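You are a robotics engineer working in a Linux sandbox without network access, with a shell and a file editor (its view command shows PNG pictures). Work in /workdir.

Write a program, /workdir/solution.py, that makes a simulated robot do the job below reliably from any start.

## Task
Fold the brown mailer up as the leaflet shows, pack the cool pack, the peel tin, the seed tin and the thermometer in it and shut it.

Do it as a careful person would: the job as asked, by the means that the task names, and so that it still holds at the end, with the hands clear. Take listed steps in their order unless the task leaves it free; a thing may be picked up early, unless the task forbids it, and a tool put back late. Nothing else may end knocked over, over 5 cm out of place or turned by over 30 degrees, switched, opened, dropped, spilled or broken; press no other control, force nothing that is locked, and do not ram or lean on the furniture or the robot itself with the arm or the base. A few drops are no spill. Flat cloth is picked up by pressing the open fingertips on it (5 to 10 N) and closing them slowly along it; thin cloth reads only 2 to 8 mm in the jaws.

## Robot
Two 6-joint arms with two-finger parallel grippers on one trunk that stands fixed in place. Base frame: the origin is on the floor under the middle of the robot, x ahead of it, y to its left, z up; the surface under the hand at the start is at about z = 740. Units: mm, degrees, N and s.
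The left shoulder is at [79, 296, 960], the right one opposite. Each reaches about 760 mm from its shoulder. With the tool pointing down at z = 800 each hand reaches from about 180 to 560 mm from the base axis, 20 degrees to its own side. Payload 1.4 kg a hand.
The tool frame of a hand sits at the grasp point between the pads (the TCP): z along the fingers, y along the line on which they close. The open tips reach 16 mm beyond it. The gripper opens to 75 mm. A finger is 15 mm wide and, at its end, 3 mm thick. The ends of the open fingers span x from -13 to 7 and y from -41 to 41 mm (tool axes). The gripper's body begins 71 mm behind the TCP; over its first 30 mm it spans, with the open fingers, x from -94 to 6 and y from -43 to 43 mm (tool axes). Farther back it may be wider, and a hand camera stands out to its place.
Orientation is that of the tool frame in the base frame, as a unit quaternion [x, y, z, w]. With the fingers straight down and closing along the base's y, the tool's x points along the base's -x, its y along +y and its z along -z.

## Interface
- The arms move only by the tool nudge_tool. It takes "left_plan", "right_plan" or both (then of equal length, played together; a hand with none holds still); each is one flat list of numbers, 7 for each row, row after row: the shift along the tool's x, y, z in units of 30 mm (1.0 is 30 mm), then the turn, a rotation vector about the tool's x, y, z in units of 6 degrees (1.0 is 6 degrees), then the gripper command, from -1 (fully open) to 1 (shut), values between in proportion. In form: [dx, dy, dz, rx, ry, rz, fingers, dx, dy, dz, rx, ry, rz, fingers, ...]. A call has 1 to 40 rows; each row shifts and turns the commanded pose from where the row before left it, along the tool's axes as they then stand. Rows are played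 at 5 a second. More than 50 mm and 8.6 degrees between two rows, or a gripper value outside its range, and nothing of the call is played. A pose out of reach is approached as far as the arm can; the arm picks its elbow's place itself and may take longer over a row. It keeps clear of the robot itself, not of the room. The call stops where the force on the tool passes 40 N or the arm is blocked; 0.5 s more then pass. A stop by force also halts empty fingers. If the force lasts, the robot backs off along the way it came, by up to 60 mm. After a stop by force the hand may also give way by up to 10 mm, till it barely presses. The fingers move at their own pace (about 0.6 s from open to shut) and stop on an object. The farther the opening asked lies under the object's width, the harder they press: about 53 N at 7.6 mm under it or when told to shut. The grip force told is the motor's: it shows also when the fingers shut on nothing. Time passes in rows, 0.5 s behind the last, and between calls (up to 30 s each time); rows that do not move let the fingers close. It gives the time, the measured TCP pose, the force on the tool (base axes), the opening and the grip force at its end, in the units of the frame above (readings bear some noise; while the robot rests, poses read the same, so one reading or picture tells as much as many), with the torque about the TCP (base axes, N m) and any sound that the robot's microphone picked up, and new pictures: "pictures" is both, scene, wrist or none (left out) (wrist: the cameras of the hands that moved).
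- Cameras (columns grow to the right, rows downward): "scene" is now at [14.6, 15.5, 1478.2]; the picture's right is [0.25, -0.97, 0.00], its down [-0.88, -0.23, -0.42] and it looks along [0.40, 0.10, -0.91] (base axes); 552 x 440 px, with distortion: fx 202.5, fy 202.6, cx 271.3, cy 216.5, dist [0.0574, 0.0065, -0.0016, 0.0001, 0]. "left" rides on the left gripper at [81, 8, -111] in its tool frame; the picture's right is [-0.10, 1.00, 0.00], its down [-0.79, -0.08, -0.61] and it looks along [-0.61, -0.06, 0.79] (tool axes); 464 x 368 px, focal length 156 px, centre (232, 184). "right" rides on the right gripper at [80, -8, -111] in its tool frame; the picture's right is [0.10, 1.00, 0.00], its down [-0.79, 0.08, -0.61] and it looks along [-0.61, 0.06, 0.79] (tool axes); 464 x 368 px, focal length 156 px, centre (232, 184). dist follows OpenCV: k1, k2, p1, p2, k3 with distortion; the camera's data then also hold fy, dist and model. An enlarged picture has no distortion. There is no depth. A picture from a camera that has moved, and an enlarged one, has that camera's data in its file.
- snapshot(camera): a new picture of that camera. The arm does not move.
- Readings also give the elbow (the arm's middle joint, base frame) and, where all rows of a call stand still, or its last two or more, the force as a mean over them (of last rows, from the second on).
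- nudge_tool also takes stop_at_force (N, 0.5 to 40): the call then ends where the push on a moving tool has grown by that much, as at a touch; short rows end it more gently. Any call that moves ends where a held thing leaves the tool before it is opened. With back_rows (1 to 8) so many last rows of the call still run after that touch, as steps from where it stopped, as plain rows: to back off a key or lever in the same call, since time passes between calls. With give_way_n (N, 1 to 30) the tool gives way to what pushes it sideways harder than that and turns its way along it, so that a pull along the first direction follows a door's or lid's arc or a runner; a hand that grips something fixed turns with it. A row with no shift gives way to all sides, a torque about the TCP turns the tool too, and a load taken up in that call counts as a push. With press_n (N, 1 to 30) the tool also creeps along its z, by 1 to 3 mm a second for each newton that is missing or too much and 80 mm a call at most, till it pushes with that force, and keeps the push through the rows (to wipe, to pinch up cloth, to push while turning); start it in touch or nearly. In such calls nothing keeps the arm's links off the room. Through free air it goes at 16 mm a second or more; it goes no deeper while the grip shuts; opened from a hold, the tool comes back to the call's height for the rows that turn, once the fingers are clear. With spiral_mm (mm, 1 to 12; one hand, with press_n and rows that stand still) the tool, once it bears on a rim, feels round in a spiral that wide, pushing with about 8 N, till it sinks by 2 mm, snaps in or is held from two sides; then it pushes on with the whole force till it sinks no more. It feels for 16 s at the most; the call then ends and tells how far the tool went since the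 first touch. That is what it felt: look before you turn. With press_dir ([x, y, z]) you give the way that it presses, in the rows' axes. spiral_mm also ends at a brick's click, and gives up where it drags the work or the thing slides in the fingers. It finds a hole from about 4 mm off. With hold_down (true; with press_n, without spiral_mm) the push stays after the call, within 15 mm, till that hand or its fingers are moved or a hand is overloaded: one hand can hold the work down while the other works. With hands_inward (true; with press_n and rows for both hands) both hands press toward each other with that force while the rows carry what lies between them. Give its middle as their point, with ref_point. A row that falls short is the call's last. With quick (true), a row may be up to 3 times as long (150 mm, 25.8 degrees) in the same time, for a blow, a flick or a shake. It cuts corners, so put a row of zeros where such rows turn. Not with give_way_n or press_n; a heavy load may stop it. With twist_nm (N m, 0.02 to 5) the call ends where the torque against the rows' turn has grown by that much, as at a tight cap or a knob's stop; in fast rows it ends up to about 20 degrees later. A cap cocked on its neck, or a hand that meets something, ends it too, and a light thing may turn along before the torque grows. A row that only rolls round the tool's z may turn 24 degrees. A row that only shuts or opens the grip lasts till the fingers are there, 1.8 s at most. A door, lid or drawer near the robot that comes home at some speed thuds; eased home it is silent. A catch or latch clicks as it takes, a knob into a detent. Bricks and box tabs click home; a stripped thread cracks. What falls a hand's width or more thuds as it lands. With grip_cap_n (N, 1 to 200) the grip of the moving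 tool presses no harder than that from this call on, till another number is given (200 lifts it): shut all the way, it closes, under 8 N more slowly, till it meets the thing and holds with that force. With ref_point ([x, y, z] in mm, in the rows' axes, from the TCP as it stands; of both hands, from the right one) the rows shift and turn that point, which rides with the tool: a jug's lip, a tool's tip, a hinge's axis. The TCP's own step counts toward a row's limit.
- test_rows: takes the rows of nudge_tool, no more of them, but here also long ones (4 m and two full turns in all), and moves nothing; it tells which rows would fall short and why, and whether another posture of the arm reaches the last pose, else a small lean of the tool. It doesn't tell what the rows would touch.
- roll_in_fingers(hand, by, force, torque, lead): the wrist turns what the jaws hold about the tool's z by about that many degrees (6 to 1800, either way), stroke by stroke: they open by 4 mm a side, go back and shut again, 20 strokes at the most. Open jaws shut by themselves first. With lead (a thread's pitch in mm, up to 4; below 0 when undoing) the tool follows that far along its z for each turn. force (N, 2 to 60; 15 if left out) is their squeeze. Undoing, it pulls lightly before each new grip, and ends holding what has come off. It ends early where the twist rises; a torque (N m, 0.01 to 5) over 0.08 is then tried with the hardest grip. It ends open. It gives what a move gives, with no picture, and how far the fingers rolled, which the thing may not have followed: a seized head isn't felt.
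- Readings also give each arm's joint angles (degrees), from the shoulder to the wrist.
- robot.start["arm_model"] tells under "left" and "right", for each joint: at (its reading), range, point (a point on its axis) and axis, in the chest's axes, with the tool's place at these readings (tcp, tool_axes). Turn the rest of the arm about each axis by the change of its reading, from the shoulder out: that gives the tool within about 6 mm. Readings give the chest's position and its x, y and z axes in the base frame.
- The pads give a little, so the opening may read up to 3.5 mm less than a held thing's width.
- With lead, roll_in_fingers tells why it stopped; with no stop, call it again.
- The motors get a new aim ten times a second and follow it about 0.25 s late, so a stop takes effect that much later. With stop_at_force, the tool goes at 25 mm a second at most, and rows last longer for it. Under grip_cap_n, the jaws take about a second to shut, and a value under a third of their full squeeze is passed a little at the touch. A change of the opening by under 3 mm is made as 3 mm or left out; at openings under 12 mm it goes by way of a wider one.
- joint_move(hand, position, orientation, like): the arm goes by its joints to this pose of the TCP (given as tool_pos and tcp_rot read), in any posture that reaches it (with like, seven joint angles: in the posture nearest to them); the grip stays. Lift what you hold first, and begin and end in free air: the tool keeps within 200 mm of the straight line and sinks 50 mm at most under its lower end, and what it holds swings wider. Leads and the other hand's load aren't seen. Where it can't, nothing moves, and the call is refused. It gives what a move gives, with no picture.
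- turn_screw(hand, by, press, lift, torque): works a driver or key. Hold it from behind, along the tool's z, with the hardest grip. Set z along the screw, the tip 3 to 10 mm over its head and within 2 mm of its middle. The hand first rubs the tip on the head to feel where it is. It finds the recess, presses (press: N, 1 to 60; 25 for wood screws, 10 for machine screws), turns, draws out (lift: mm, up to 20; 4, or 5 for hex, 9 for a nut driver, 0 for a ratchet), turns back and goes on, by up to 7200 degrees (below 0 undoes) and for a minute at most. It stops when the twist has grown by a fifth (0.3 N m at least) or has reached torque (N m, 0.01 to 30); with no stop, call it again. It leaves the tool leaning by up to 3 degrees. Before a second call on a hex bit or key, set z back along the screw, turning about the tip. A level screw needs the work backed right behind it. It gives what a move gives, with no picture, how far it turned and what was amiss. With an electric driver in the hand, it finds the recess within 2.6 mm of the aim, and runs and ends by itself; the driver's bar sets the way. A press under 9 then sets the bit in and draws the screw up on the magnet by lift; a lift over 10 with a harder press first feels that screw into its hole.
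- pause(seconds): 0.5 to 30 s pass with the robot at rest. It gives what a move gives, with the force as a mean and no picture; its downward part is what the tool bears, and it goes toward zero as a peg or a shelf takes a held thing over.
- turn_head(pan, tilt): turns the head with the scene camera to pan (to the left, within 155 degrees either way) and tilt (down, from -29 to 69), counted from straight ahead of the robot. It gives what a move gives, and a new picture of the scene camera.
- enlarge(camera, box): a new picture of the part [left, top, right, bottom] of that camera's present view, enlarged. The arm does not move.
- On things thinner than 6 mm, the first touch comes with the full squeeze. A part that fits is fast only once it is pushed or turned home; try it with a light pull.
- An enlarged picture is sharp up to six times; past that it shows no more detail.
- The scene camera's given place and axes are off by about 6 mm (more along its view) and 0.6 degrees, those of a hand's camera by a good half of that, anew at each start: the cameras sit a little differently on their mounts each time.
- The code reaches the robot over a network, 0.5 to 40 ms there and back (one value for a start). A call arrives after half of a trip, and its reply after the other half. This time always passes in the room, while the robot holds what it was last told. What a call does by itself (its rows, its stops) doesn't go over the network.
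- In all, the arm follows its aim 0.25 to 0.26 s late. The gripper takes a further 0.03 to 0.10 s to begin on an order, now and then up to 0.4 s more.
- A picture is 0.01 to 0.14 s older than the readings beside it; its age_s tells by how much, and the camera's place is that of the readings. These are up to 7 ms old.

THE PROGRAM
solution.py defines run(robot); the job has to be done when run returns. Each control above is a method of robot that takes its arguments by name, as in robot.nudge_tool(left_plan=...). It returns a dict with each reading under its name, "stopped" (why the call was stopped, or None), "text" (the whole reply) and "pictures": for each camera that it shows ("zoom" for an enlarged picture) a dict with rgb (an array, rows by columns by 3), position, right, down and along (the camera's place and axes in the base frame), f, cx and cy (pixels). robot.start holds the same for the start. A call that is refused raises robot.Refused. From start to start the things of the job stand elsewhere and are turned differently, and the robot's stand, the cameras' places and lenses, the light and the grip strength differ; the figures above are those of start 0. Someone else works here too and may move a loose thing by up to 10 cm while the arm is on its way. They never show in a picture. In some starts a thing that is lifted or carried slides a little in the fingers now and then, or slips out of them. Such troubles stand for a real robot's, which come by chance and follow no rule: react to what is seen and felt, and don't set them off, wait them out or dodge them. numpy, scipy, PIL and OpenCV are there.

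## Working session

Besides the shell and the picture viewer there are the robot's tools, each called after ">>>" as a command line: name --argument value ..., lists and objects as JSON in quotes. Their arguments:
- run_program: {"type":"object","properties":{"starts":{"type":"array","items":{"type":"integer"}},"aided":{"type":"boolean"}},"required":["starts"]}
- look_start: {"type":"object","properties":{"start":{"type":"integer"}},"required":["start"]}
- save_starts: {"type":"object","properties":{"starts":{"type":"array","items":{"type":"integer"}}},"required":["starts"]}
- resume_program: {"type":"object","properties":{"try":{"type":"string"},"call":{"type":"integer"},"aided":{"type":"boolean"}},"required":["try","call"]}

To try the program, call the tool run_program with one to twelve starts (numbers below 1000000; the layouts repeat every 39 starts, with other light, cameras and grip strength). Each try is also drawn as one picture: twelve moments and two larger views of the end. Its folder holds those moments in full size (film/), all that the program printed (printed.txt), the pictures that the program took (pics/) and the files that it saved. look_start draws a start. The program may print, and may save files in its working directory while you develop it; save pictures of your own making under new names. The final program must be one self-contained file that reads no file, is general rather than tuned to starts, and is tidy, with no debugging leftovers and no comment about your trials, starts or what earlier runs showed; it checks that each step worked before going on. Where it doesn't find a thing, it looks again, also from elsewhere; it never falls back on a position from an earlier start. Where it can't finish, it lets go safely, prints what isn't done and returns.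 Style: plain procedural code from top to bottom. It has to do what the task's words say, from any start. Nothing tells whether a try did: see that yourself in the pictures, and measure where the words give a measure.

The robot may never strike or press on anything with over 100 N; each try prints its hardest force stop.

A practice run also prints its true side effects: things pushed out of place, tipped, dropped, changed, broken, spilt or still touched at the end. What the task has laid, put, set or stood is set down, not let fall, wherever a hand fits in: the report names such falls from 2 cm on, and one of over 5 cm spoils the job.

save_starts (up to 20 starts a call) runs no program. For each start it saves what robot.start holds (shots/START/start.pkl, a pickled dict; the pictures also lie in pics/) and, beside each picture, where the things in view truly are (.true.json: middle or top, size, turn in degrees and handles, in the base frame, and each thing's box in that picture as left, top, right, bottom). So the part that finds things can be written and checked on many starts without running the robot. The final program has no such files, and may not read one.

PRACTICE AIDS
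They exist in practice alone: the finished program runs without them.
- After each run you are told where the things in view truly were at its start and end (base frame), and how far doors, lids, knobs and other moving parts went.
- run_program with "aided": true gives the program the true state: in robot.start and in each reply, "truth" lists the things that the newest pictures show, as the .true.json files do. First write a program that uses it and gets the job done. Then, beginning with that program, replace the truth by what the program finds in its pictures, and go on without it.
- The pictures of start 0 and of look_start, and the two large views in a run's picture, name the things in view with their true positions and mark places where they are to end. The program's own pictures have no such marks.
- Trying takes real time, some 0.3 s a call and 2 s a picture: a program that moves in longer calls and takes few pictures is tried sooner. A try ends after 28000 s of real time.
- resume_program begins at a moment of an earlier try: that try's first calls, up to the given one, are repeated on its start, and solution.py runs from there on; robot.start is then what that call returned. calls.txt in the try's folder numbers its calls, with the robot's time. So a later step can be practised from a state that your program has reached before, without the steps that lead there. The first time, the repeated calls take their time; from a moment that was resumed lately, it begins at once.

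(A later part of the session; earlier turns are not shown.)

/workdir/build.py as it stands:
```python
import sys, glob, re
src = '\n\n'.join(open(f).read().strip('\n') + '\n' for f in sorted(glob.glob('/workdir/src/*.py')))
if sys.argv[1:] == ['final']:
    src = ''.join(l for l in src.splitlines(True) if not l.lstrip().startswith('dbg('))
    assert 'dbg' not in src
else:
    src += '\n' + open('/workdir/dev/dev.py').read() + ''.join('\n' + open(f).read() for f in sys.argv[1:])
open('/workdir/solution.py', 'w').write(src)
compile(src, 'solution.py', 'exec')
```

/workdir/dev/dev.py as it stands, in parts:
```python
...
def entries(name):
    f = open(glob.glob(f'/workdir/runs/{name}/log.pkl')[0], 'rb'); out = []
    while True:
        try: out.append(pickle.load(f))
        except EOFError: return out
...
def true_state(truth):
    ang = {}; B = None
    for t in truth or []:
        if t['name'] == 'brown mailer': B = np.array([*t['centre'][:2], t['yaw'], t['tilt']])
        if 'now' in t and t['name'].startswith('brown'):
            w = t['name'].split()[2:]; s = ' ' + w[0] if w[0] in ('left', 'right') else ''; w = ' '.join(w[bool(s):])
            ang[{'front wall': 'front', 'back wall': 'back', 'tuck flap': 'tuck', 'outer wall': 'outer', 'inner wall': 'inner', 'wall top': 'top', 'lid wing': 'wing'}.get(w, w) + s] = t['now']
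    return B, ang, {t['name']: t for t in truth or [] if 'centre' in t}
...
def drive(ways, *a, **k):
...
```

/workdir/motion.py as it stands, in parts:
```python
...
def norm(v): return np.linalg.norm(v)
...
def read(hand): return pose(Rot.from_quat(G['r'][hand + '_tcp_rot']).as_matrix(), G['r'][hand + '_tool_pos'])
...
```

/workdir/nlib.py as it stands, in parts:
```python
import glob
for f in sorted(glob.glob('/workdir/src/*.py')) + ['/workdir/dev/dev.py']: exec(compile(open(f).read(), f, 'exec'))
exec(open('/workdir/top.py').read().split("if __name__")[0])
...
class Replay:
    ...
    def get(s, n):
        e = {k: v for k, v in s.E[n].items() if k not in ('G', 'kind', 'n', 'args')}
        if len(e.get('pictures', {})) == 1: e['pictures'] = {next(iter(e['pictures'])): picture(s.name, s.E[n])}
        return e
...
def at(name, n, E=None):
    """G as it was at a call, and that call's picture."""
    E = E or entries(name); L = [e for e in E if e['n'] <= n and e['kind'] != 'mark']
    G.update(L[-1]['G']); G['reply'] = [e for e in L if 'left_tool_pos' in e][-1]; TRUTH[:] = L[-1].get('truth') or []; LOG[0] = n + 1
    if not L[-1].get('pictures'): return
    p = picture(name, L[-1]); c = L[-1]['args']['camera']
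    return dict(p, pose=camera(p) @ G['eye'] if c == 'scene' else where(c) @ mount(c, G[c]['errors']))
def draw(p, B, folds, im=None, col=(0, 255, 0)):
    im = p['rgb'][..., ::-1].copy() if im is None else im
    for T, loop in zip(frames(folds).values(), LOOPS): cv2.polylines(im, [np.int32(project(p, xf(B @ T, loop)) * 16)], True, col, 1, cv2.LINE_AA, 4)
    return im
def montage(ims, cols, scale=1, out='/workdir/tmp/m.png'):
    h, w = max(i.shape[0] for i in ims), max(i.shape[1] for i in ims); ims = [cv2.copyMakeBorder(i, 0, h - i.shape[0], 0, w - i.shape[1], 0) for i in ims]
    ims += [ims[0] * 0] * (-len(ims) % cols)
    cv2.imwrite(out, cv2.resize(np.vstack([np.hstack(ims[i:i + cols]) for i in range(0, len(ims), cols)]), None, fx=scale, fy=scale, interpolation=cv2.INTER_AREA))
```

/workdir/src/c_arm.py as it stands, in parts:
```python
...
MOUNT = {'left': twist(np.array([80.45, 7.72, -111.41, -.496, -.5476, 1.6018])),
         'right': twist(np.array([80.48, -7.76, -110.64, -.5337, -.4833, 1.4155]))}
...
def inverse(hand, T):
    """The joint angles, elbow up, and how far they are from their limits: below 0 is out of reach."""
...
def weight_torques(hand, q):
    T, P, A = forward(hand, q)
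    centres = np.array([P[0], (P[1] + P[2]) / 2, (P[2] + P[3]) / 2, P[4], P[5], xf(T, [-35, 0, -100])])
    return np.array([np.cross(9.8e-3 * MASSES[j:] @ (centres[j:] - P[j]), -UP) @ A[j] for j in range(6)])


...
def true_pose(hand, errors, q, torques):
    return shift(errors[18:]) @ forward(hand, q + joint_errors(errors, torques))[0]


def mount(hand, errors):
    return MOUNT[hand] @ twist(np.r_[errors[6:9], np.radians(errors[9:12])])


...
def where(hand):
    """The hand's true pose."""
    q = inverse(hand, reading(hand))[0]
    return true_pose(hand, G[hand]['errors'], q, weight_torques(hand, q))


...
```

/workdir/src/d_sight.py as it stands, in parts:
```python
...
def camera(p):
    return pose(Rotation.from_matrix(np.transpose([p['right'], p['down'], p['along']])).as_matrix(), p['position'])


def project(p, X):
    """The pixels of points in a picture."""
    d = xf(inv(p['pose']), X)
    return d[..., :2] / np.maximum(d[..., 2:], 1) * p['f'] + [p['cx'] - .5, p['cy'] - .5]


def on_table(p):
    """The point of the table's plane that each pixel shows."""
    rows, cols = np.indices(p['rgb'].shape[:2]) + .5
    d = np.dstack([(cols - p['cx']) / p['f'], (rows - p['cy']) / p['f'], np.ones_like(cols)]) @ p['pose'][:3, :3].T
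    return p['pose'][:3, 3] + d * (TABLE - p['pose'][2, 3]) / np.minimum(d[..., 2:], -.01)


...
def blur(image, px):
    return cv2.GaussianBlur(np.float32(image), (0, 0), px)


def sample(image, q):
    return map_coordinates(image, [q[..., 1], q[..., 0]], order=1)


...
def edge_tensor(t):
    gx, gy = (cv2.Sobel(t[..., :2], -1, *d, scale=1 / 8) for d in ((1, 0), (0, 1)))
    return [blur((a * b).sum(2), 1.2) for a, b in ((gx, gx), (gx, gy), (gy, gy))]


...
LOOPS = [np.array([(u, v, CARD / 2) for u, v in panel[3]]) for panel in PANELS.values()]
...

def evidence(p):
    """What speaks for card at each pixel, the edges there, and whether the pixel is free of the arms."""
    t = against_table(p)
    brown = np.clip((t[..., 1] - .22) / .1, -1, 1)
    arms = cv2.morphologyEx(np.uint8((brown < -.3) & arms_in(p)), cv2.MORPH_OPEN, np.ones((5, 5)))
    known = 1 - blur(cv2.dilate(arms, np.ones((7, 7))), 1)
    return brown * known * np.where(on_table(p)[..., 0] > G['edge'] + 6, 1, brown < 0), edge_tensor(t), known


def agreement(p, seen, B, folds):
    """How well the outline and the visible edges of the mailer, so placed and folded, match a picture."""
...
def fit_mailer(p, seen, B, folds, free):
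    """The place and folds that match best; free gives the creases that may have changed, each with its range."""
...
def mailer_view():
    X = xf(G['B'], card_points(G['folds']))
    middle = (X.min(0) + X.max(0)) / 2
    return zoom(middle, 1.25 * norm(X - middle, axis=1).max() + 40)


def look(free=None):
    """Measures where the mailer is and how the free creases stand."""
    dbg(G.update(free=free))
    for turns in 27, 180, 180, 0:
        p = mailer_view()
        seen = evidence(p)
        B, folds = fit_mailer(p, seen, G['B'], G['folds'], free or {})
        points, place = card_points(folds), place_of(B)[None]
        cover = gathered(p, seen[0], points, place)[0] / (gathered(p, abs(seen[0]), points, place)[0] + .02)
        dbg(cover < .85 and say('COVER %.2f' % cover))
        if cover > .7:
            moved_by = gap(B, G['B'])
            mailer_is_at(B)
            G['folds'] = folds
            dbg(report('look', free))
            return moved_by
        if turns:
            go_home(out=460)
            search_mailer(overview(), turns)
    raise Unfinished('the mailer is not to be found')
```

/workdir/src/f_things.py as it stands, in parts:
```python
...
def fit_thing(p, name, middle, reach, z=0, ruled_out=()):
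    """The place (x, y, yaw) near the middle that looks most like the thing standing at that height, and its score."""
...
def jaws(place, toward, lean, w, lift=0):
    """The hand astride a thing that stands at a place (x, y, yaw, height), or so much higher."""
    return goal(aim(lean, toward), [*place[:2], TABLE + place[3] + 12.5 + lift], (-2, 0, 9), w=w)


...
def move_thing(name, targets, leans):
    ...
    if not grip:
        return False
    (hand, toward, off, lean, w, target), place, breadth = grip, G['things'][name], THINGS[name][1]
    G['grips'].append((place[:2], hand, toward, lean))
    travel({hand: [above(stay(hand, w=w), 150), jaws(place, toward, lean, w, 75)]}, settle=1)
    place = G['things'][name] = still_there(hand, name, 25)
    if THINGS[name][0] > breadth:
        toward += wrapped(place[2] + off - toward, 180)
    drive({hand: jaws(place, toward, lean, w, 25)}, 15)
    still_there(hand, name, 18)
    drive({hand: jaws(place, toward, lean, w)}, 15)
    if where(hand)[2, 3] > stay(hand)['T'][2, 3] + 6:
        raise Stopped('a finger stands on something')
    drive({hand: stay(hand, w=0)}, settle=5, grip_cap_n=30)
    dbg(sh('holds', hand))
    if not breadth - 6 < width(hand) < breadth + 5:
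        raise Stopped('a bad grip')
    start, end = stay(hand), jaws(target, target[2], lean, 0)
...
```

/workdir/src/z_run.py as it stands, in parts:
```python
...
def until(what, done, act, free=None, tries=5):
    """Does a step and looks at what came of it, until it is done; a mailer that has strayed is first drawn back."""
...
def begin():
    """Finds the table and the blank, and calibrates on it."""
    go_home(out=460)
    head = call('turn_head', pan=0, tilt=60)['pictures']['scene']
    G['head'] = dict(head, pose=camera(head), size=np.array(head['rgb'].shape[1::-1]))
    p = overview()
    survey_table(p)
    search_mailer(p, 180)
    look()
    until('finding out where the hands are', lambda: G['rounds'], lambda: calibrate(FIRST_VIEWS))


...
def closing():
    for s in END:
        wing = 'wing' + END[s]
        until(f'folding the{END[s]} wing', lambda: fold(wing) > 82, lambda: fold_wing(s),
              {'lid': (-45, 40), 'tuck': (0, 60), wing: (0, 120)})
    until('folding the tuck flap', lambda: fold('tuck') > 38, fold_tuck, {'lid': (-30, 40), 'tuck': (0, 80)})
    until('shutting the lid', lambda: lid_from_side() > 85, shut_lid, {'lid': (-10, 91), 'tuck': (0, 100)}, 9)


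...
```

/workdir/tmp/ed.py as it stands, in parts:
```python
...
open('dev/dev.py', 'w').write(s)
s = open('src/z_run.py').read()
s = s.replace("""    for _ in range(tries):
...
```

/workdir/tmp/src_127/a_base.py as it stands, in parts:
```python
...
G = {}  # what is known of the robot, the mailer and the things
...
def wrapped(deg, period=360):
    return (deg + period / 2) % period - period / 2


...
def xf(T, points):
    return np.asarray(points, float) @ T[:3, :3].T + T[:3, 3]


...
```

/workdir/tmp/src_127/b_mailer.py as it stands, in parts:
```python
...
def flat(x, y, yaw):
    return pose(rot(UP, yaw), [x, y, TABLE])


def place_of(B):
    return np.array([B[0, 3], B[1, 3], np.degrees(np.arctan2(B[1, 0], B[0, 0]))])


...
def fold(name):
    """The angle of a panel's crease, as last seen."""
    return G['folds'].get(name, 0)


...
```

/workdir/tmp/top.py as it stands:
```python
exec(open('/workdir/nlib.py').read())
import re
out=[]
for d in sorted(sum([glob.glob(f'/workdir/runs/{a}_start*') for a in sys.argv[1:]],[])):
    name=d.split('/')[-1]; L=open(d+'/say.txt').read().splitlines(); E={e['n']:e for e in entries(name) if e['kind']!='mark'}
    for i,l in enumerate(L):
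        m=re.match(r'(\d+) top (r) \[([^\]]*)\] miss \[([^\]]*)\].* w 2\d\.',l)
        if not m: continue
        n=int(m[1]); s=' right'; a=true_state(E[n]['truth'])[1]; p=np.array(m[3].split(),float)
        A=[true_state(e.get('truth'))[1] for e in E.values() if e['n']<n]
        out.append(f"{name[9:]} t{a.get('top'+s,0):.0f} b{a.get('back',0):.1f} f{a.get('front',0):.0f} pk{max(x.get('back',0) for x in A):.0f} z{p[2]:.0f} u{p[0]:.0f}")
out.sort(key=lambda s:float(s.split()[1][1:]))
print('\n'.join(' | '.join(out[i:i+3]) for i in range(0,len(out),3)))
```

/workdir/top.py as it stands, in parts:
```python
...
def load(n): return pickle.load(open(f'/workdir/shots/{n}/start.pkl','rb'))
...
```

```bash
cd /workdir && cat > tmp/r211.py <<'E'
exec(open('/workdir/nlib.py').read())
import json
name='130_start211'; E=entries(name)
marks=[(e['n'],e.get('what') or e.get('args') or [v for k,v in e.items() if isinstance(v,str)]) for e in E if e['kind']=='mark']
print(marks[-6:])
n=[m[0] for m in marks if 'right wing' in str(m[1])][0]
at(name,n-1,E)
print(G['folds'],place_of(G['B']))
def pic(k):
    j=json.load(open(f'runs/129_start211/pics/{k}_zoom.json')); j['rgb']=cv2.imread(f'runs/129_start211/pics/{k}_zoom.png')[...,::-1].copy()
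    return dict(j,pose=camera(j)@G['eye'])
ims=[]
B,folds=flat(403,5,-90),dict(G['folds'])
for k,upd,free in ((498,{},{'lid':(-45,20),'tuck':(0,60)}),(519,{'lid':0,'wing right':92},{'lid':(-45,40),'tuck':(0,60),'wing right':(0,120)}),(540,{'lid':0,'wing left':92},{'lid':(-45,40),'tuck':(0,60),'wing left':(0,120)}),(551,{},{'lid':(-30,40),'tuck':(0,80)}),(563,{},{'lid':(-30,40),'tuck':(0,80)})):
    p=pic(k); folds.update(upd); seen=evidence(p)
    B,folds=fit_mailer(p,seen,B,folds,free)
    print(k,place_of(B).round(1),{n:round(folds[n],1) for n in free}, round(agreement(p,seen,B,folds)), 'true',round(agreement(p,seen,B,{**folds,'lid':2.7,'tuck':22.7})))
    ims.append(draw(p,B,folds))
    if k==540:
        for lid in range(-30,16,3): print(lid,[round(agreement(p,seen,B,{**folds,'lid':lid,'tuck':t})) for t in range(0,61,5)])
montage(ims,3)
E
python3 tmp/r211.py
```

```text
[(405, ['time: 729.2\nleft_tool_pos: [294.8, 316.6, 905.2]\nleft_tcp_rot: [0.291, 0.942, -0.026, 0.166]\nleft_contact_force: [4.4, -0.3, 1.2]\nleft_ft_torque: [0.07, 0.01, 0.09]\nleft_grip_width: 55.0\nleft_finger_force: 0.0\nleft_joint angles: [-4.4, -14.0, 0.0, 133.6, 43.7, 80.3, -37.3]\nleft_elbow: [16.1, 297.1, 1216.0]\nright_tool_pos: [295.9, -308.0, 909.6]\nright_tcp_rot: [-0.283, 0.94, 0.055, 0.183]\nright_contact_force: [2.4, 1.0, 0.1]\nright_ft_torque: [-0.05, -0.04, -0.06]\nright_grip_width: 0.0\nright_finger_force: 42.3\nright_joint angles: [-5.2, -14.8, 0.0, 133.3, 44.0, 76.5, -36.6]\nright_elbow: [12.9, -296.1, 1214.9]\nchest position: [0.1, -0.1, 960.1]\nchest axes: [[1.0, 0.0, 0.0], [0.0, 1.0, 0.0], [0.0, 0.0, 1.0]]\nhead pan, tilt: [0.1, 60.0]', 'packing the seed tin', 'mark']), (428, ['time: 758.4\nleft_tool_pos: [296.2, 315.4, 904.9]\nleft_tcp_rot: [0.291, 0.941, -0.026, 0.168]\nleft_contact_force: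 [4.5, 0.4, 0.2]\nleft_ft_torque: [0.05, -0.04, 0.1]\nleft_grip_width: 55.0\nleft_finger_force: 0.0\nleft_joint angles: [-4.2, -13.9, 0.0, 133.6, 43.3, 80.3, -37.1]\nleft_elbow: [17.0, 297.1, 1216.1]\nright_tool_pos: [296.4, -308.9, 909.3]\nright_tcp_rot: [-0.28, 0.941, 0.053, 0.182]\nright_contact_force: [5.4, 0.3, 0.8]\nright_ft_torque: [-0.07, -0.02, -0.02]\nright_grip_width: 54.7\nright_finger_force: 0.0\nright_joint angles: [-5.2, -14.6, 0.0, 133.3, 43.8, 76.8, -36.2]\nright_elbow: [14.1, -296.1, 1215.0]\nchest position: [0.1, -0.1, 960.1]\nchest axes: [[1.0, 0.0, 0.0], [0.0, 1.0, 0.0], [0.0, 0.0, 1.0]]\nhead pan, tilt: [0.1, 60.0]', 'packing the thermometer', 'mark']), (446, ['time: 783.6\nleft_tool_pos: [295.0, 315.1, 904.9]\nleft_tcp_rot: [0.292, 0.941, -0.027, 0.167]\nleft_contact_force: [0.7, -0.3, 0.0]\nleft_ft_torque: [0.03, -0.05, 0.07]\nleft_grip_width: 55.0\nleft_finger_force: 0.1\nleft_joint angles: [-4.2, -14.0, 0.0, 133.7, 43.4, 80.2, -37.2]\nleft_elbow: [16.1, 297.0, 1216.2]\nright_tool_pos: [298.0, -308.8, 909.6]\nright_tcp_rot: [-0.28, 0.941, 0.052, 0.183]\nright_contact_force: [4.0, -0.5, 0.8]\nright_ft_torque: [-0.07, 0.08, -0.05]\nright_grip_width: 41.3\nright_finger_force: 0.0\nright_joint angles: [-5.2, -14.2, 0.0, 133.0, 43.7, 76.8, -36.3]\nright_elbow: [15.2, -295.8, 1216.1]\nchest position: [0.1, -0.1, 960.1]\nchest axes: [[1.0, 0.0, 0.0], [0.0, 1.0, 0.0], [0.0, 0.0, 1.0]]\nhead pan, tilt: [0.1, 60.0]', 'folding the right wing', 'mark']), (465, ['time: 826.8\nleft_tool_pos: [295.5, 316.7, 904.8]\nleft_tcp_rot: [0.289, 0.942, -0.024, 0.168]\nleft_contact_force: [3.8, 0.8, 0.9]\nleft_ft_torque: [-0.06, -0.08, -0.07]\nleft_grip_width: 70.3\nleft_finger_force: 0.1\nleft_joint angles: [-4.3, -14.1, 0.0, 133.8, 43.1, 80.6, -36.9]\nleft_elbow: [16.1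, 297.1, 1216.0]\nright_tool_pos: [295.8, -308.6, 909.7]\nright_tcp_rot: [-0.279, 0.941, 0.052, 0.182]\nright_contact_force: [1.7, -1.3, 0.5]\nright_ft_torque: [0.04, -0.06, 0.05]\nright_grip_width: 39.8\nright_finger_force: 0.1\nright_joint angles: [-5.2, -14.8, 0.0, 133.3, 43.9, 76.8, -36.2]\nright_elbow: [12.9, -296.1, 1214.7]\nchest position: [0.1, -0.1, 960.1]\nchest axes: [[1.0, 0.0, 0.0], [0.0, 1.0, 0.0], [0.0, 0.0, 1.0]]\nhead pan, tilt: [0.1, 60.0]', 'folding the left wing', 'mark']), (484, ['time: 871.7\nleft_tool_pos: [296.4, 315.6, 906.2]\nleft_tcp_rot: [0.291, 0.941, -0.024, 0.172]\nleft_contact_force: [3.3, 0.1, 1.1]\nleft_ft_torque: [-0.05, 0.05, -0.08]\nleft_grip_width: 40.1\nleft_finger_force: 0.1\nleft_joint angles: [-4.2, -14.4, 0.0, 133.8, 43.1, 80.3, -37.1]\nleft_elbow: [13.9, 297.2, 1215.9]\nright_tool_pos: [296.6, -309.5, 909.0]\nright_tcp_rot: [-0.278, 0.942, 0.054, 0.182]\nright_contact_force: [3.1, -0.4, 0.2]\nright_ft_torque: [0.05, -0.1, 0.05]\nright_grip_width: 70.3\nright_finger_force: 0.0\nright_joint angles: [-5.4, -14.5, 0.0, 133.2, 43.8, 76.7, -36.3]\nright_elbow: [14.0, -296.1, 1216.2]\nchest position: [0.1, -0.1, 960.1]\nchest axes: [[1.0, 0.0, 0.0], [0.0, 1.0, 0.0], [0.0, 0.0, 1.0]]\nhead pan, tilt: [0.1, 60.0]', 'folding the tuck flap', 'mark']), (496, ['time: 897.6\nleft_tool_pos: [295.5, 316.6, 905.5]\nleft_tcp_rot: [0.289, 0.942, -0.024, 0.169]\nleft_contact_force: [3.9, 0.2, 0.2]\nleft_ft_torque: [-0.04, -0.09, -0.06]\nleft_grip_width: 39.6\nleft_finger_force: 0.1\nleft_joint angles: [-4.3, -14.3, 0.0, 133.8, 43.2, 80.5, -37.0]\nleft_elbow: [15.1, 297.0, 1215.9]\nright_tool_pos: [297.1, -308.3, 909.9]\nright_tcp_rot: [-0.278, 0.942, 0.054, 0.182]\nright_contact_force: [-2.2, 0.4, -1.9]\nright_ft_torque: [-0.09, -0.05, -0.01]\nright_grip_width: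 70.3\nright_finger_force: 0.2\nright_joint angles: [-5.2, -14.5, 0.0, 133.1, 43.8, 76.7, -36.0]\nright_elbow: [13.8, -295.9, 1216.2]\nchest position: [0.1, -0.1, 960.1]\nchest axes: [[1.0, 0.0, 0.0], [0.0, 1.0, 0.0], [0.0, 0.0, 1.0]]\nhead pan, tilt: [0.1, 60.0]', 'shutting the lid', 'mark'])]
{'front': np.float64(91.06), 'tuck': np.float64(17.700000000000003), 'back': np.float64(90.22666666666667), 'back ear right': np.float64(82.0), 'back ear left': np.float64(84.6), 'lid': np.float64(-31.260000000000005), 'front ear right': np.float64(83.7), 'front ear left': np.float64(84.7), 'inner right': np.float64(92.5), 'outer right': np.float64(89.6), 'top right': np.float64(84.9), 'inner left': np.float64(95.3), 'outer left': np.float64(88.7), 'top left': np.float64(82.4)} [392.    6.4 -90.7]
498 [393.    1.8 -89.2] {'lid': np.float64(-30.6), 'tuck': np.float64(19.3)} 10296 true 6578
519 [397.3   4.2 -89. ] {'lid': np.float64(3.0), 'tuck': np.float64(17.0), 'wing right': np.float64(94.6)} 7069 true 6909
540 [401.3   1.2 -91.4] {'lid': np.float64(-26.1), 'tuck': np.float64(0.6), 'wing left': np.float64(88.1)} 7379 true 7008
-30 [7316, 7349, 7351, 7330, 7299, 7260, 7240, 7215, 7177, 7075, 6951, 6828, 6709]
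-27 [7374, 7363, 7346, 7318, 7279, 7258, 7231, 7188, 7081, 6965, 6844, 6723, 6629]
-24 [7364, 7350, 7307, 7285, 7265, 7237, 7180, 7065, 6955, 6834, 6713, 6617, 6536]
-21 [7337, 7316, 7291, 7266, 7243, 7174, 7055, 6931, 6822, 6710, 6611, 6542, 6538]
-18 [7306, 7295, 7269, 7235, 7139, 7024, 6914, 6793, 6682, 6593, 6559, 6580, 6632]
-15 [7288, 7256, 7203, 7090, 6992, 6882, 6763, 6660, 6579, 6573, 6633, 6703, 6702]
-12 [7206, 7132, 7022, 6921, 6815, 6713, 6624, 6561, 6572, 6670, 6786, 6864, 6876]
-9 [7068, 6983, 6879, 6770, 6685, 6597, 6578, 6627, 6756, 6899, 7049, 6987, 6910]
-6 [6937, 6843, 6754, 6669, 6611, 6624, 6718, 6861, 7107, 7134, 7018, 7073, 7033]
-3 [6701, 6619, 6554, 6544, 6595, 6734, 6896, 7125, 6857, 6801, 6842, 6788, 6797]
0 [6527, 6508, 6535, 6640, 6793, 7059, 6992, 6654, 6644, 6586, 6591, 6594, 6596]
3 [6556, 6640, 6785, 6999, 7093, 6749, 6582, 6453, 6429, 6431, 6435, 6435, 6435]
6 [6716, 6890, 7080, 6840, 6566, 6431, 6202, 6176, 6177, 6182, 6184, 6183, 6190]
9 [7055, 6918, 6600, 6476, 6208, 6032, 5952, 5959, 5959, 5958, 5965, 5967, 5971]
12 [6630, 6491, 6273, 6068, 5855, 5757, 5746, 5745, 5751, 5755, 5760, 5763, 5768]
15 [6308, 6089, 5894, 5682, 5538, 5509, 5512, 5519, 5521, 5525, 5533, 5571, 5543]
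551 [399.3   1.2 -91.4] {'lid': np.float64(-26.8), 'tuck': np.float64(0.0)} 6874 true 6576
563 [399.3   1.2 -90.4] {'lid': np.float64(-26.3), 'tuck': np.float64(0.0)} 6856 true 6629
```

```bash
cd /workdir && sed -n 1,84p src/f_things.py | grep -v '^$'; sed -n 94,100p src/d_sight.py; cat > tmp/r207.py <<'E'
exec(open('/workdir/nlib.py').read())
import json
name='130_start207'; E=entries(name)
at(name,100,E)
def pic(k):
    j=json.load(open(f'runs/129_start207/pics/{k}_right.json')); j['rgb']=cv2.imread(f'runs/129_start207/pics/{k}_right.png')[...,::-1].copy()
    T=camera(j)@inv(MOUNT['right']); q=inverse('right',T)[0]
    return dict(j,pose=true_pose('right',G['right']['errors'],q,weight_torques('right',q))@mount('right',G['right']['errors']))
for k in 150,152,165,167:
    p=pic(k); print(k,p['pose'][:3,3].round(),fit_thing(p,'seed tin',np.array([687,-65.]),60,0))
E
python3 tmp/r207.py
```

```text
# ---------------------------------------------------------------- finding the things to be packed
THINGS = {'cool pack': (84, 50, 18), 'peel tin': (46, 46, 18), 'seed tin': (46, 46, 18), 'thermometer': (60, 32, 16)}
def outline(name, margin, z):
    """Points round a thing at a height, by so many millimetres outside it."""
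    length, breadth, _ = THINGS[name]
    P = np.c_[cs(np.arange(5, 360, 10)), sn(np.arange(5, 360, 10))]
    if length > breadth:
        P /= (P ** 10).sum(1)[:, None] ** .1
    return np.c_[P * [length / 2 + margin, breadth / 2 + margin], np.full(len(P), z)]
def likeness(name, t, J, px):
    """How much each pixel looks like the thing (blue, orange, gold, or colourless print), and how unlike what is round it."""
    warm, red = t[..., 1], t[..., 1] / 2 - t[..., 2]
    if name == 'peel tin':
        xx, xy, yy = (blur(j, px) for j in J)
        crossing = np.sqrt(np.maximum(xx + yy - np.hypot(xx - yy, 2 * xy), 0))
        coloured, dark = np.clip((abs(warm) - .15) / .12, 0, 1), np.clip((-blur(t[..., 0], px) - .45) / .25, 0, 1)
        busy = np.clip(np.sqrt(J[0] + J[2]) / .04 - .4, 0, 1.5)
        return np.tanh(crossing / .05) - 2 * coloured - 2 * dark, busy * (1 - blur(coloured, 1))
    orange = np.clip((red - .33) / .12, 0, 1)
    like = {'cool pack': np.clip((-warm - .25) / .2, 0, 1), 'thermometer': orange,
            'seed tin': np.clip((warm - .55) / .15, 0, 1) * (1 - 2 * orange)}[name]
    return like, like.clip(0)
def fit_thing(p, name, middle, reach, z=0, ruled_out=()):
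    """The place (x, y, yaw) near the middle that looks most like the thing standing at that height, and its score."""
    t, (length, breadth, height) = against_table(p), THINGS[name]
    J, px = edge_tensor(t), p['f'] / norm(p['pose'][:3, 3] - [*middle, TABLE])
    like, unlike = likeness(name, t, J, 4 * px)
    inside = np.concatenate([outline(name, margin, z + height)[::step] for margin, step in ((-3, 2), (-8, 3), (-14, 4))])
    around = outline(name, max(16, 9 / px), z + 9)[::2]
    def rough(places):
        return gathered(p, like, inside, places) - gathered(p, unlike, around, places)
    def score(places):
        top, foot = (project(p, placed(outline(name, 0, z + h), places)) for h in (height - 1, 1))
        along = np.roll(top, 1, 1) - np.roll(top, -1, 1)
        out = along @ [[0, 1], [-1, 0]] / (norm(along, axis=2, keepdims=True) + 1e-6)
        out *= np.sign(((top - top.mean(1, keepdims=True)) * out).sum(2, keepdims=True)) * (1 + 1.5 * px)
        limb = np.where(((foot - top) * out).sum(2, keepdims=True) > 0, foot, top)
        if name == 'peel tin':
            return rough(places) + np.tanh(edge_strength(J, top, along) / .05).mean(1)
        return rough(places) + (sample(like, limb - out) - sample(unlike, limb + out)).mean(1)
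    places = grid(*(np.arange(m - r, m + r + 1, 6) for m, r in zip(middle, np.broadcast_to(reach, 2))), [0])
    for place in ruled_out:
        places = places[norm(places[:, :2] - place[:2], axis=1) > 55]
    turns = np.arange(0, 180, 20) if length > breadth else [0]
    places = (places[np.argsort(rough(places))[-300:], None] + np.outer(turns, UP)).reshape(-1, 3)
    for step in 2.5, 1, .4:
        near = np.arange(-3, 4) * step
        places = places[score(places).argmax()] + grid(near, near, 2 * near if length > breadth else [0])
    scores = score(places)
    return places[scores.argmax()], scores.max()
def in_mailer(place):
    return (abs(xf(inv(G['B']), [*place[:2], TABLE])[:2]) < (86, 56)).all()
def rest_height(name, place):
    """How high over the table a thing stands at a place: on the mailer's floor, or on what is packed there."""
    below = [p[3] + THINGS[other][2] for other, p in G['things'].items()
             if other in G['packed'] and other != name and norm(p[:2] - place[:2]) < 30]
    return max(below, default=CARD * in_mailer(place))
def seen_near(name, place):
    """Takes a close look for a thing round a place, and notes it if it is there."""
    z = rest_height(name, place)
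    place, score = fit_thing(zoom([*place[:2], TABLE + z], 150), name, place[:2], 50, z)
    dbg(score < 1.2 and say(name, 'score %.2f' % score))
    if score > 1:
        G['things'][name] = np.r_[place, z]
        dbg(report_item(name))
    return score > 1
def gathered(p, image, points, places):
    """For each place, the mean of an image at the points."""
    return sample(image, project(p, placed(points, places))).mean(1)


def edge_strength(J, q, d):
    """How plain an edge is at the pixels q that runs in the directions d."""
150 [ 555. -106.  845.] (array([693.4, -69.5,   0. ]), np.float32(1.241413))
152 [ 556. -110.  792.] (array([660.9, -84.5,   0. ]), np.float32(0.89433146))
165 [ 554. -106.  843.] (array([692.8, -68.7,   0. ]), np.float32(1.2545295))
167 [ 556. -110.  793.] (array([661.6, -84.4,   0. ]), np.float32(0.89718795))
```

```bash
cd /workdir && python3 - <<'E'
def sub(f,a,b):
    p='/workdir/src/'+f; s=open(p).read(); assert s.count(a)==1,(f,a); open(p,'w').write(s.replace(a,b))
sub('f_things.py',"""    drive({hand: jaws(place, toward, lean, w, 25)}, 15)
""","""    drive({hand: jaws(place, toward, lean, w, max(25, 2 * lean - 25))}, 15)  # a grazing view would not tell the place
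""")
sub('d_sight.py','''def evidence(p):
    """What speaks for card at each pixel, the edges there, and whether the pixel is free of the arms."""
''','''def evidence(p, scenery=False):
    """What speaks for card at each pixel, the edges there, and whether the pixel is free of the arms."""
''')
sub('d_sight.py','''    return brown * known * np.where(on_table(p)[..., 0] > G['edge'] + 6, 1, brown < 0), edge_tensor(t), known
''','''    telling = (brown < 0) | (on_table(p)[..., 0] > G['edge'] + 6) & np.logical_not(scenery)
    return brown * known * telling, edge_tensor(t), known


def note_scenery(p):
    """Notes what is brown in the head camera's view besides the flat blank, such as the leaflet's drawings."""
    blank = np.zeros(p['rgb'].shape[:2], np.uint8)
    for loop in LOOPS:
        cv2.fillPoly(blank, [np.int32(project(p, xf(G['B'], loop)))], 1)
    G['scenery'] = dict(p, rgb=None, brown=blur((evidence(p)[0] > -.5) & (blur(blank, 4) < .02), 1))


def scenery_in(p):
    """The pixels of a head camera's picture that are brown even with no card there."""
    if 'scenery' not in G:
        return False
    return sample(G['scenery']['brown'], project(G['scenery'], on_table(dict(p, pose=camera(p))))) > .2
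''')
sub('d_sight.py',"""        seen = evidence(p)
""","""        seen = evidence(p, scenery_in(p))
""")
sub('z_run.py',"""    look()
    until('finding out""","""    look()
    note_scenery(p)
    until('finding out""")
sub('z_run.py',"""    until('folding the tuck flap', lambda: fold('tuck') > 38, fold_tuck, {'lid': (-30, 40), 'tuck': (0, 80)})
""","")
E
grep -n "def log" -A22 dev/dev.py; grep -n "def true_state" -A22 dev/dev.py top.py | cut -c1-170; grep -n "def entries" -A12 dev/dev.py top.py| cut -c1-170;  grep -n "def report(" -A14 dev/dev.py | cut -c1-190; nproc
```

```text
11:def log(kind, r, **k):
12-    d = strip(r); d.update(k, kind=kind, n=LOG[0], G=strip({a: b for a, b in G.items() if a != 'reply'}))
13-    if not DRY:
14-        for c, p in r.get('pictures', {}).items(): cv2.imwrite(f'L{LOG[0]:03d}_{c}.png', p['rgb'][..., ::-1])
15-        pickle.dump(d, open('log.pkl', 'ab'))
16-    LOG[0] += 1
17-    if r.get('truth'): TRUTH[:] = r['truth']
18-    if r.get('stopped'): say('STOPPED', r['stopped'][:80])
19-    if r.get('heard'): say('heard', r['heard'])
20-DRY = False; TRUTH = []
21-def mark(tag):
22-    LOG[0] -= 1; log('mark', dict(G['reply'], pictures={}, stopped=None, heard=None, truth=None), tag=tag); say('MARK', tag, 't=%.0f' % G['reply']['time'])
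23-def entries(name):
24-    f = open(glob.glob(f'/workdir/runs/{name}/log.pkl')[0], 'rb'); out = []
25-    while True:
26-        try: out.append(pickle.load(f))
27-        except EOFError: return out
28-def picture(name, e):
29-    c, p = next(iter(e['pictures'].items())); p = dict(p)
30-    p['rgb'] = cv2.imread(glob.glob(f"/workdir/runs/{name}/L{e['n']:03d}_{c}.png")[0])[..., ::-1].copy(); return p
31-def resume(robot, name, n):
32-    L = [e for e in entries(name) if e['n'] <= n]
33-    G.update(L[-1]['G']); G['robot'] = robot
dev/dev.py:36:def true_state(truth):
dev/dev.py-37-    ang = {}; B = None
dev/dev.py-38-    for t in truth or []:
dev/dev.py-39-        if t['name'] == 'brown mailer': B = np.array([*t['centre'][:2], t['yaw'], t['tilt']])
dev/dev.py-40-        if 'now' in t and t['name'].startswith('brown'):
dev/dev.py-41-            w = t['name'].split()[2:]; s = ' ' + w[0] if w[0] in ('left', 'right') else ''; w = ' '.join(w[bool(s):])
dev/dev.py-42-            ang[{'front wall': 'front', 'back wall': 'back', 'tuck flap': 'tuck', 'outer wall': 'outer', 'inner wall': 'inner', 'wall top': 'top', 'lid wing
dev/dev.py-43-    return B, ang, {t['name']: t for t in truth or [] if 'centre' in t}
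dev/dev.py-44-def short(k): return ''.join(w[0] for w in k.split()[:-1]) + k.split()[-1][0].upper() if ' ' in k else k
dev/dev.py-45-def report(tag, names=None):
dev/dev.py-46-    B, ang, _ = true_state(TRUTH); b = place_of(G['B'])
dev/dev.py-47-    off = '' if B is None else 'err %s tilt %d' % (np.array([*(b - B[:3])[:2], wrapped(b[2] - B[2])]), B[3])
dev/dev.py-48-    say(tag, b.round(), off, ' '.join(f"{short(k)}:{G['folds'].get(k, 0):.0f}" + (f'/{ang[k]:.0f}' if k in ang else '') for k in PANELS
dev/dev.py-49-                                      if (names is None or k in names) and abs(G['folds'].get(k, 0)) + abs(ang.get(k, 0)) > 3 or abs(G['folds'].get(k, 0) - 
dev/dev.py-50-def report_item(name):
dev/dev.py-51-    t = true_state(TRUTH)[2].get(name); p = G['things'].get(name)
dev/dev.py-52-    say(name, p if p is None else p.round(), *([] if t is None else ['true', t['centre'], t['yaw'], t['tilt']]))
dev/dev.py-53-def sh(tag, hand):
dev/dev.py-54-    g = stay(hand); Bi = inv(G['B']); p = xf(Bi @ where(hand), g['point'])
dev/dev.py-55-    say(tag, hand[0], p, 'miss', p - xf(Bi @ g['T'], g['point']), 'F', Bi[:3, :3] @ G['reply'][hand + '_contact_force'], 'w', width(hand), 'ff', G['reply'][
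dev/dev.py-56-def peek(tag=''):
dev/dev.py-57-    if not PEEK: return
dev/dev.py-58-    zoom(xf(G['B'], [0, 20, 50]), 230); B, ang, _ = true_state(TRUTH)
dev/dev.py:23:def entries(name):
dev/dev.py-24-    f = open(glob.glob(f'/workdir/runs/{name}/log.pkl')[0], 'rb'); out = []
dev/dev.py-25-    while True:
dev/dev.py-26-        try: out.append(pickle.load(f))
dev/dev.py-27-        except EOFError: return out
dev/dev.py-28-def picture(name, e):
dev/dev.py-29-    c, p = next(iter(e['pictures'].items())); p = dict(p)
dev/dev.py-30-    p['rgb'] = cv2.imread(glob.glob(f"/workdir/runs/{name}/L{e['n']:03d}_{c}.png")[0])[..., ::-1].copy(); return p
dev/dev.py-31-def resume(robot, name, n):
dev/dev.py-32-    L = [e for e in entries(name) if e['n'] <= n]
dev/dev.py-33-    G.update(L[-1]['G']); G['robot'] = robot
dev/dev.py-34-    G['reply'] = robot.start if 'left_tool_pos' in robot.start else [e for e in L if 'left_tool_pos' in e][-1]
dev/dev.py-35-    LOG[0] = n; log('start', G['reply'])
45:def report(tag, names=None):
46-    B, ang, _ = true_state(TRUTH); b = place_of(G['B'])
47-    off = '' if B is None else 'err %s tilt %d' % (np.array([*(b - B[:3])[:2], wrapped(b[2] - B[2])]), B[3])
48-    say(tag, b.round(), off, ' '.join(f"{short(k)}:{G['folds'].get(k, 0):.0f}" + (f'/{ang[k]:.0f}' if k in ang else '') for k in PANELS
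49-                                      if (names is None or k in names) and abs(G['folds'].get(k, 0)) + abs(ang.get(k, 0)) > 3 or abs(G['folds'].get(k, 0) - ang.get(k, G['folds'].get(k, 0)
50-def report_item(name):
51-    t = true_state(TRUTH)[2].get(name); p = G['things'].get(name)
52-    say(name, p if p is None else p.round(), *([] if t is None else ['true', t['centre'], t['yaw'], t['tilt']]))
53-def sh(tag, hand):
54-    g = stay(hand); Bi = inv(G['B']); p = xf(Bi @ where(hand), g['point'])
55-    say(tag, hand[0], p, 'miss', p - xf(Bi @ g['T'], g['point']), 'F', Bi[:3, :3] @ G['reply'][hand + '_contact_force'], 'w', width(hand), 'ff', G['reply'][hand + '_finger_force'])
56-def peek(tag=''):
57-    if not PEEK: return
58-    zoom(xf(G['B'], [0, 20, 50]), 230); B, ang, _ = true_state(TRUTH)
59-    say('peek', tag, B, ' '.join(f'{short(n)}:{a:.0f}' for n, a in sorted(ang.items()) if abs(a) > 1.5))
2
```

```bash
cd /workdir && cat > tmp/scen.py <<'E'
exec(open('/workdir/nlib.py').read())
import sys,os
cv2.setNumThreads(1)
class Box(Exception): pass
def call(name,**k): raise Box(k['box'])
def say(*a): pass
out=[];ims=[]
for d in sorted(glob.glob('/workdir/runs/12[47]_start*')+glob.glob('/workdir/runs/130_start*'))[int(sys.argv[1])::2]:
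    name=os.path.basename(d); E=entries(name); G.clear()
    Z=[e for e in E if e['kind']=='enlarge' and e['args']['camera']=='scene']
    p0=at(name,Z[0]['n'],E); m=[e for e in E if e['kind']=='mark'][0]; G.update(m['G']); note_scenery(p0); sc=G['scenery']
    im=p0['rgb'][...,::-1].copy(); im[sc['brown']>.2]=(255,0,255); ims.append(im[40:330])
    for e in Z[2:]:
        p=at(name,e['n'],E); G['scenery']=sc
        try: mailer_view()
        except Box as b:
            if abs(np.array(b.args[0])-e['args']['box']).max()>.01: continue
        free=G.get('free') or {}; s=scenery_in(p); old,new=evidence(p),evidence(p,s)
        Bt,ang,_=true_state(TRUTH); 
        if Bt is None: continue
        row=[]
        for seen in old,new:
            B,f=fit_mailer(p,seen,G['B'],G['folds'],free); b=place_of(B)
            row.append(dict(xy=norm(b[:2]-Bt[:2]),yaw=abs(wrapped(b[2]-Bt[2])),**{k:f[k]-ang[k] for k in free if k in ang}))
        out.append((name,e['n'],*row))
pickle.dump(out,open(f'/workdir/tmp/scen{sys.argv[1]}.pkl','wb')); montage(ims,4,.7,f'/workdir/tmp/scen{sys.argv[1]}.png')
E
export OMP_NUM_THREADS=1 OPENBLAS_NUM_THREADS=1; (timeout 570 python3 tmp/scen.py 0 & timeout 570 python3 tmp/scen.py 1; wait); ls -la tmp/scen*
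```

```text
-rw-r--r-- 1 agent agent 1390 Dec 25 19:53 tmp/scen.py
```

```bash
cd /workdir && export OMP_NUM_THREADS=1 OPENBLAS_NUM_THREADS=1; (python3 tmp/scen.py 0 & python3 tmp/scen.py 1; wait); ls -la tmp/scen*
```

```text
Still running in the background as job /tmp/bash_jobs.1000/192a838b5e44 (pid 17757).
```

```bash
cd /workdir; ls -la tmp/scen*; ps aux | grep scen.py | head -3
```

```text
-rw-r--r-- 1 agent agent 1390 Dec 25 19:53 tmp/scen.py
agent    18091  0.0  0.0   4320  2596 ?        S    20:22   0:00 grep scen.py
```

```bash
cd /workdir && cat /tmp/bash_jobs.1000/192a838b5e44/stderr | tail -3; python3 - <<'E'
import pickle,numpy as np,collections
o=pickle.load(open('tmp/scen0.pkl','rb'))+pickle.load(open('tmp/scen1.pkl','rb'))
print(len(o))
S=collections.defaultdict(list)
for n,k,a,b in o:
    for key in a: S[key].append((a[key],b[key]))
    big={key:(round(float(a[key]),1),round(float(b[key]),1)) for key in a if abs(abs(a[key])-abs(b[key]))>(3 if key in('xy','yaw') else 6)}
    if big: print(n,k,big)
for key,v in S.items():
    v=abs(np.array(v)); print(f'{key:16s}',len(v),'mean',v.mean(0).round(2),'p95',np.percentile(v,95,0).round(1),'max',v.max(0).round(1))
E
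```

```text
850
xy               850 mean [6.37 6.36] p95 [11.1 11.1] max [24.9 24.9]
yaw              850 mean [0.52 0.52] p95 [1.2 1.2] max [1.8 1.8]
front            54 mean [1.4 1.3] p95 [4. 4.] max [4.8 4.8]
tuck             54 mean [2.15 2.23] p95 [4.6 4.6] max [5.9 5.9]
back             29 mean [0.74 0.73] p95 [1.6 1.6] max [1.8 1.8]
lid              100 mean [1.94 1.93] p95 [4.4 4.4] max [5.2 5.2]
front ear left   50 mean [1.76 1.66] p95 [3.5 3.4] max [3.9 3.9]
front ear right  52 mean [1.42 1.52] p95 [2.6 2.6] max [3.3 3.3]
back ear right   22 mean [1.   1.09] p95 [1.8 2. ] max [2. 2.]
back ear left    25 mean [1.22 1.32] p95 [1.9 2.1] max [2.3 2.4]
inner right      53 mean [5.47 5.46] p95 [12.8 12.8] max [90.3 90.6]
outer right      26 mean [0.84 0.71] p95 [1.8 1.8] max [2.1 1.8]
top right        26 mean [9.47 9.16] p95 [18.7 18.7] max [71.3 71.6]
inner left       53 mean [4.78 4.58] p95 [11.3 11.3] max [45.7 45.7]
outer left       26 mean [0.89 0.75] p95 [1.4 1.4] max [6.5 6.5]
top left         26 mean [10.66 10.32] p95 [14.2 13.7] max [48.6 48.6]
wing right       25 mean [1.84 1.84] p95 [5.4 5.4] max [6.2 6.2]
wing left        25 mean [0.97 0.97] p95 [2.1 2.1] max [2.5 2.5]
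```

View /workdir/tmp/scen0.png

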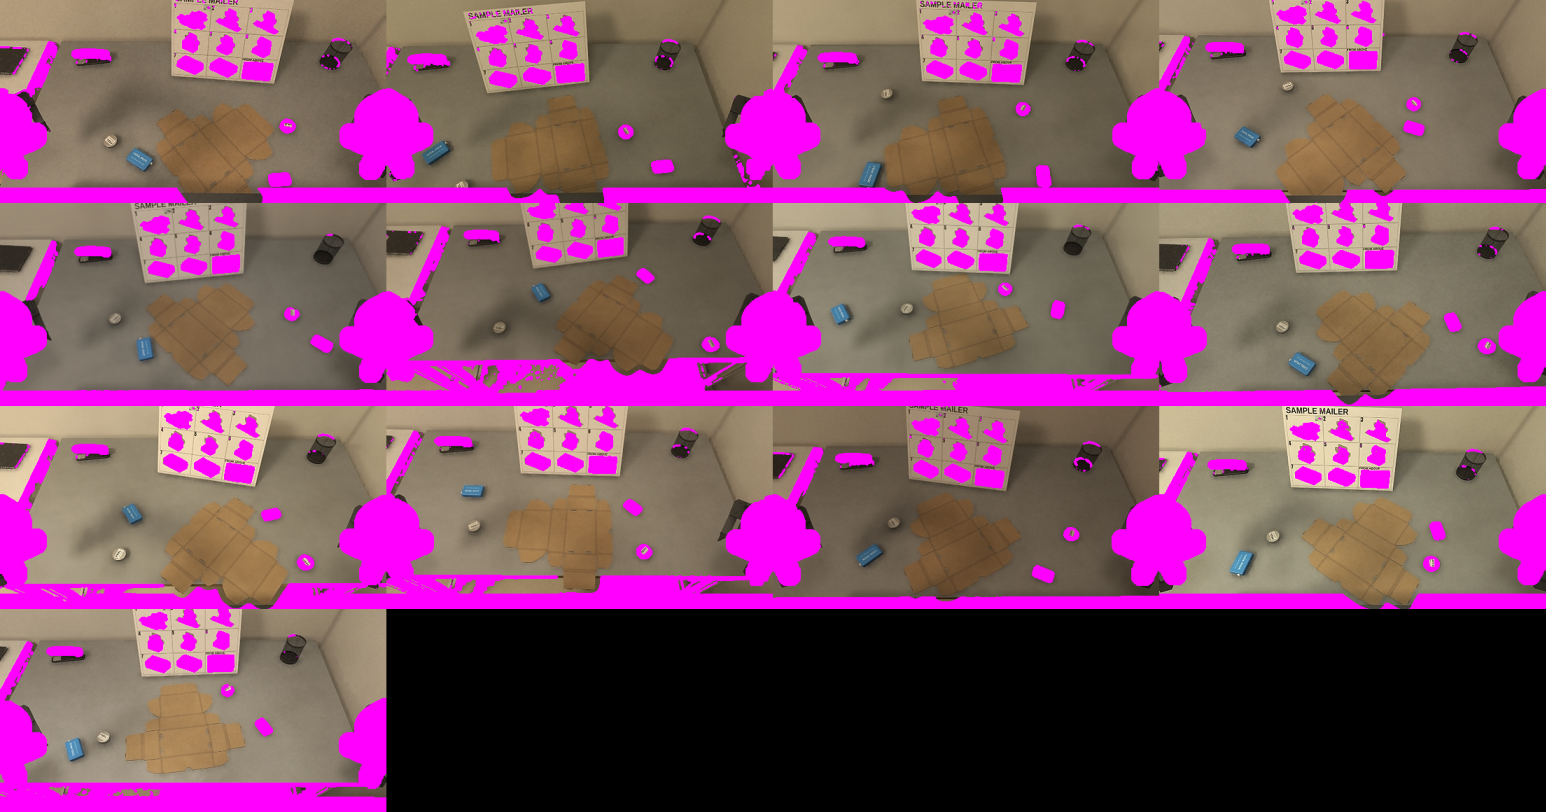

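```bash
cd /workdir && python3 - <<'E'
s=open('tmp/r211.py').read()
s=s.replace("print(marks[-6:])\n","").replace("at(name,n-1,E)\n","""at(name,2,E); G.update([e for e in E if e['kind']=='mark'][0]['G'])
j=json.load(open('runs/129_start211/pics/005_zoom.json')); j['rgb']=cv2.imread('runs/129_start211/pics/005_zoom.png')[...,::-1].copy()
note_scenery(dict(j,pose=camera(j))); sc=G['scenery']
at(name,n-1,E); G['scenery']=sc
""").replace("print(G['folds'],place_of(G['B']))\n","").replace("seen=evidence(p)","seen=evidence(p,scenery_in(p))").replace("range(-30,16,3)","range(-30,10,6)").replace("round(folds[n],1)","round(float(folds[n]),1)")
open('tmp/r211.py','w').write(s)
import pickle
o=pickle.load(open('tmp/scen0.pkl','rb'))+pickle.load(open('tmp/scen1.pkl','rb'))
for n,k,a,b in o:
    if any(abs(v)>22 for v in b.values()): print(n,k,{x:round(float(v)) for x,v in b.items()})
E
python3 tmp/r211.py
```

```text
124_start87 334 {'xy': 6, 'yaw': 1, 'outer right': -1, 'top right': -72, 'inner right': -91}
127_start109 31 {'xy': 25, 'yaw': 0}
127_start109 32 {'xy': 25, 'yaw': 0}
130_start207 427 {'xy': 5, 'yaw': 0, 'outer left': 6, 'top left': -49, 'inner left': 46}
498 [392.7   1.8 -89.4] {'lid': -30.3, 'tuck': 19.3} 9003 true 6566
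519 [397.4   4.2 -89. ] {'lid': 3.0, 'tuck': 17.1, 'wing right': 94.6} 7070 true 6925
540 [401.2   1.4 -91.4] {'lid': 2.7, 'tuck': 18.7, 'wing left': 95.3} 7202 true 7067
-30 [5763, 5804, 5824, 5836, 5856, 5874, 5927, 5981, 6036, 6055, 6068, 6090, 6118]
-24 [5883, 5900, 5914, 5950, 5998, 6052, 6098, 6097, 6123, 6142, 6172, 6222, 6277]
-18 [6011, 6056, 6096, 6148, 6154, 6164, 6190, 6212, 6250, 6303, 6387, 6482, 6554]
-12 [6190, 6195, 6199, 6222, 6241, 6276, 6326, 6394, 6497, 6647, 6778, 6857, 6867]
-6 [6321, 6330, 6368, 6416, 6477, 6581, 6723, 6886, 7134, 7157, 7041, 7097, 7055]
0 [6362, 6438, 6538, 6680, 6847, 7113, 7030, 6705, 6697, 6637, 6643, 6644, 6647]
6 [6766, 6944, 7118, 6874, 6618, 6480, 6253, 6226, 6227, 6232, 6233, 6232, 6238]
551 [400.2   1.4 -90.2] {'lid': 2.7, 'tuck': 20.0} 6805 true 6707
563 [399.4   1.4 -90.4] {'lid': 2.7, 'tuck': 19.7} 6779 true 6679
```

```bash
cd /workdir
python3 build.py final && cp solution.py tmp/final_2.py && grep -n "def closing" -A8 solution.py && python3 -c "
for n in (246,250,255,257,258,259,260,261,262,263,264,265): print(n,n%39,end=' | ')"
```

```text
1644:def closing():
1645-    for s in END:
1646-        wing = 'wing' + END[s]
1647-        until(f'folding the{END[s]} wing', lambda: fold(wing) > 82, lambda: fold_wing(s),
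1648-              {'lid': (-45, 40), 'tuck': (0, 60), wing: (0, 120)})
1649-    until('shutting the lid', lambda: lid_from_side() > 85, shut_lid, {'lid': (-10, 91), 'tuck': (0, 100)}, 9)
1650-
1651-
1652-STEPS = {'finding the mailer': begin, 'laying it out': lay_out, 'the front and back walls': long_walls,
246 12 | 250 16 | 255 21 | 257 23 | 258 24 | 259 25 | 260 26 | 261 27 | 262 28 | 263 29 | 264 30 | 265 31 | 
```

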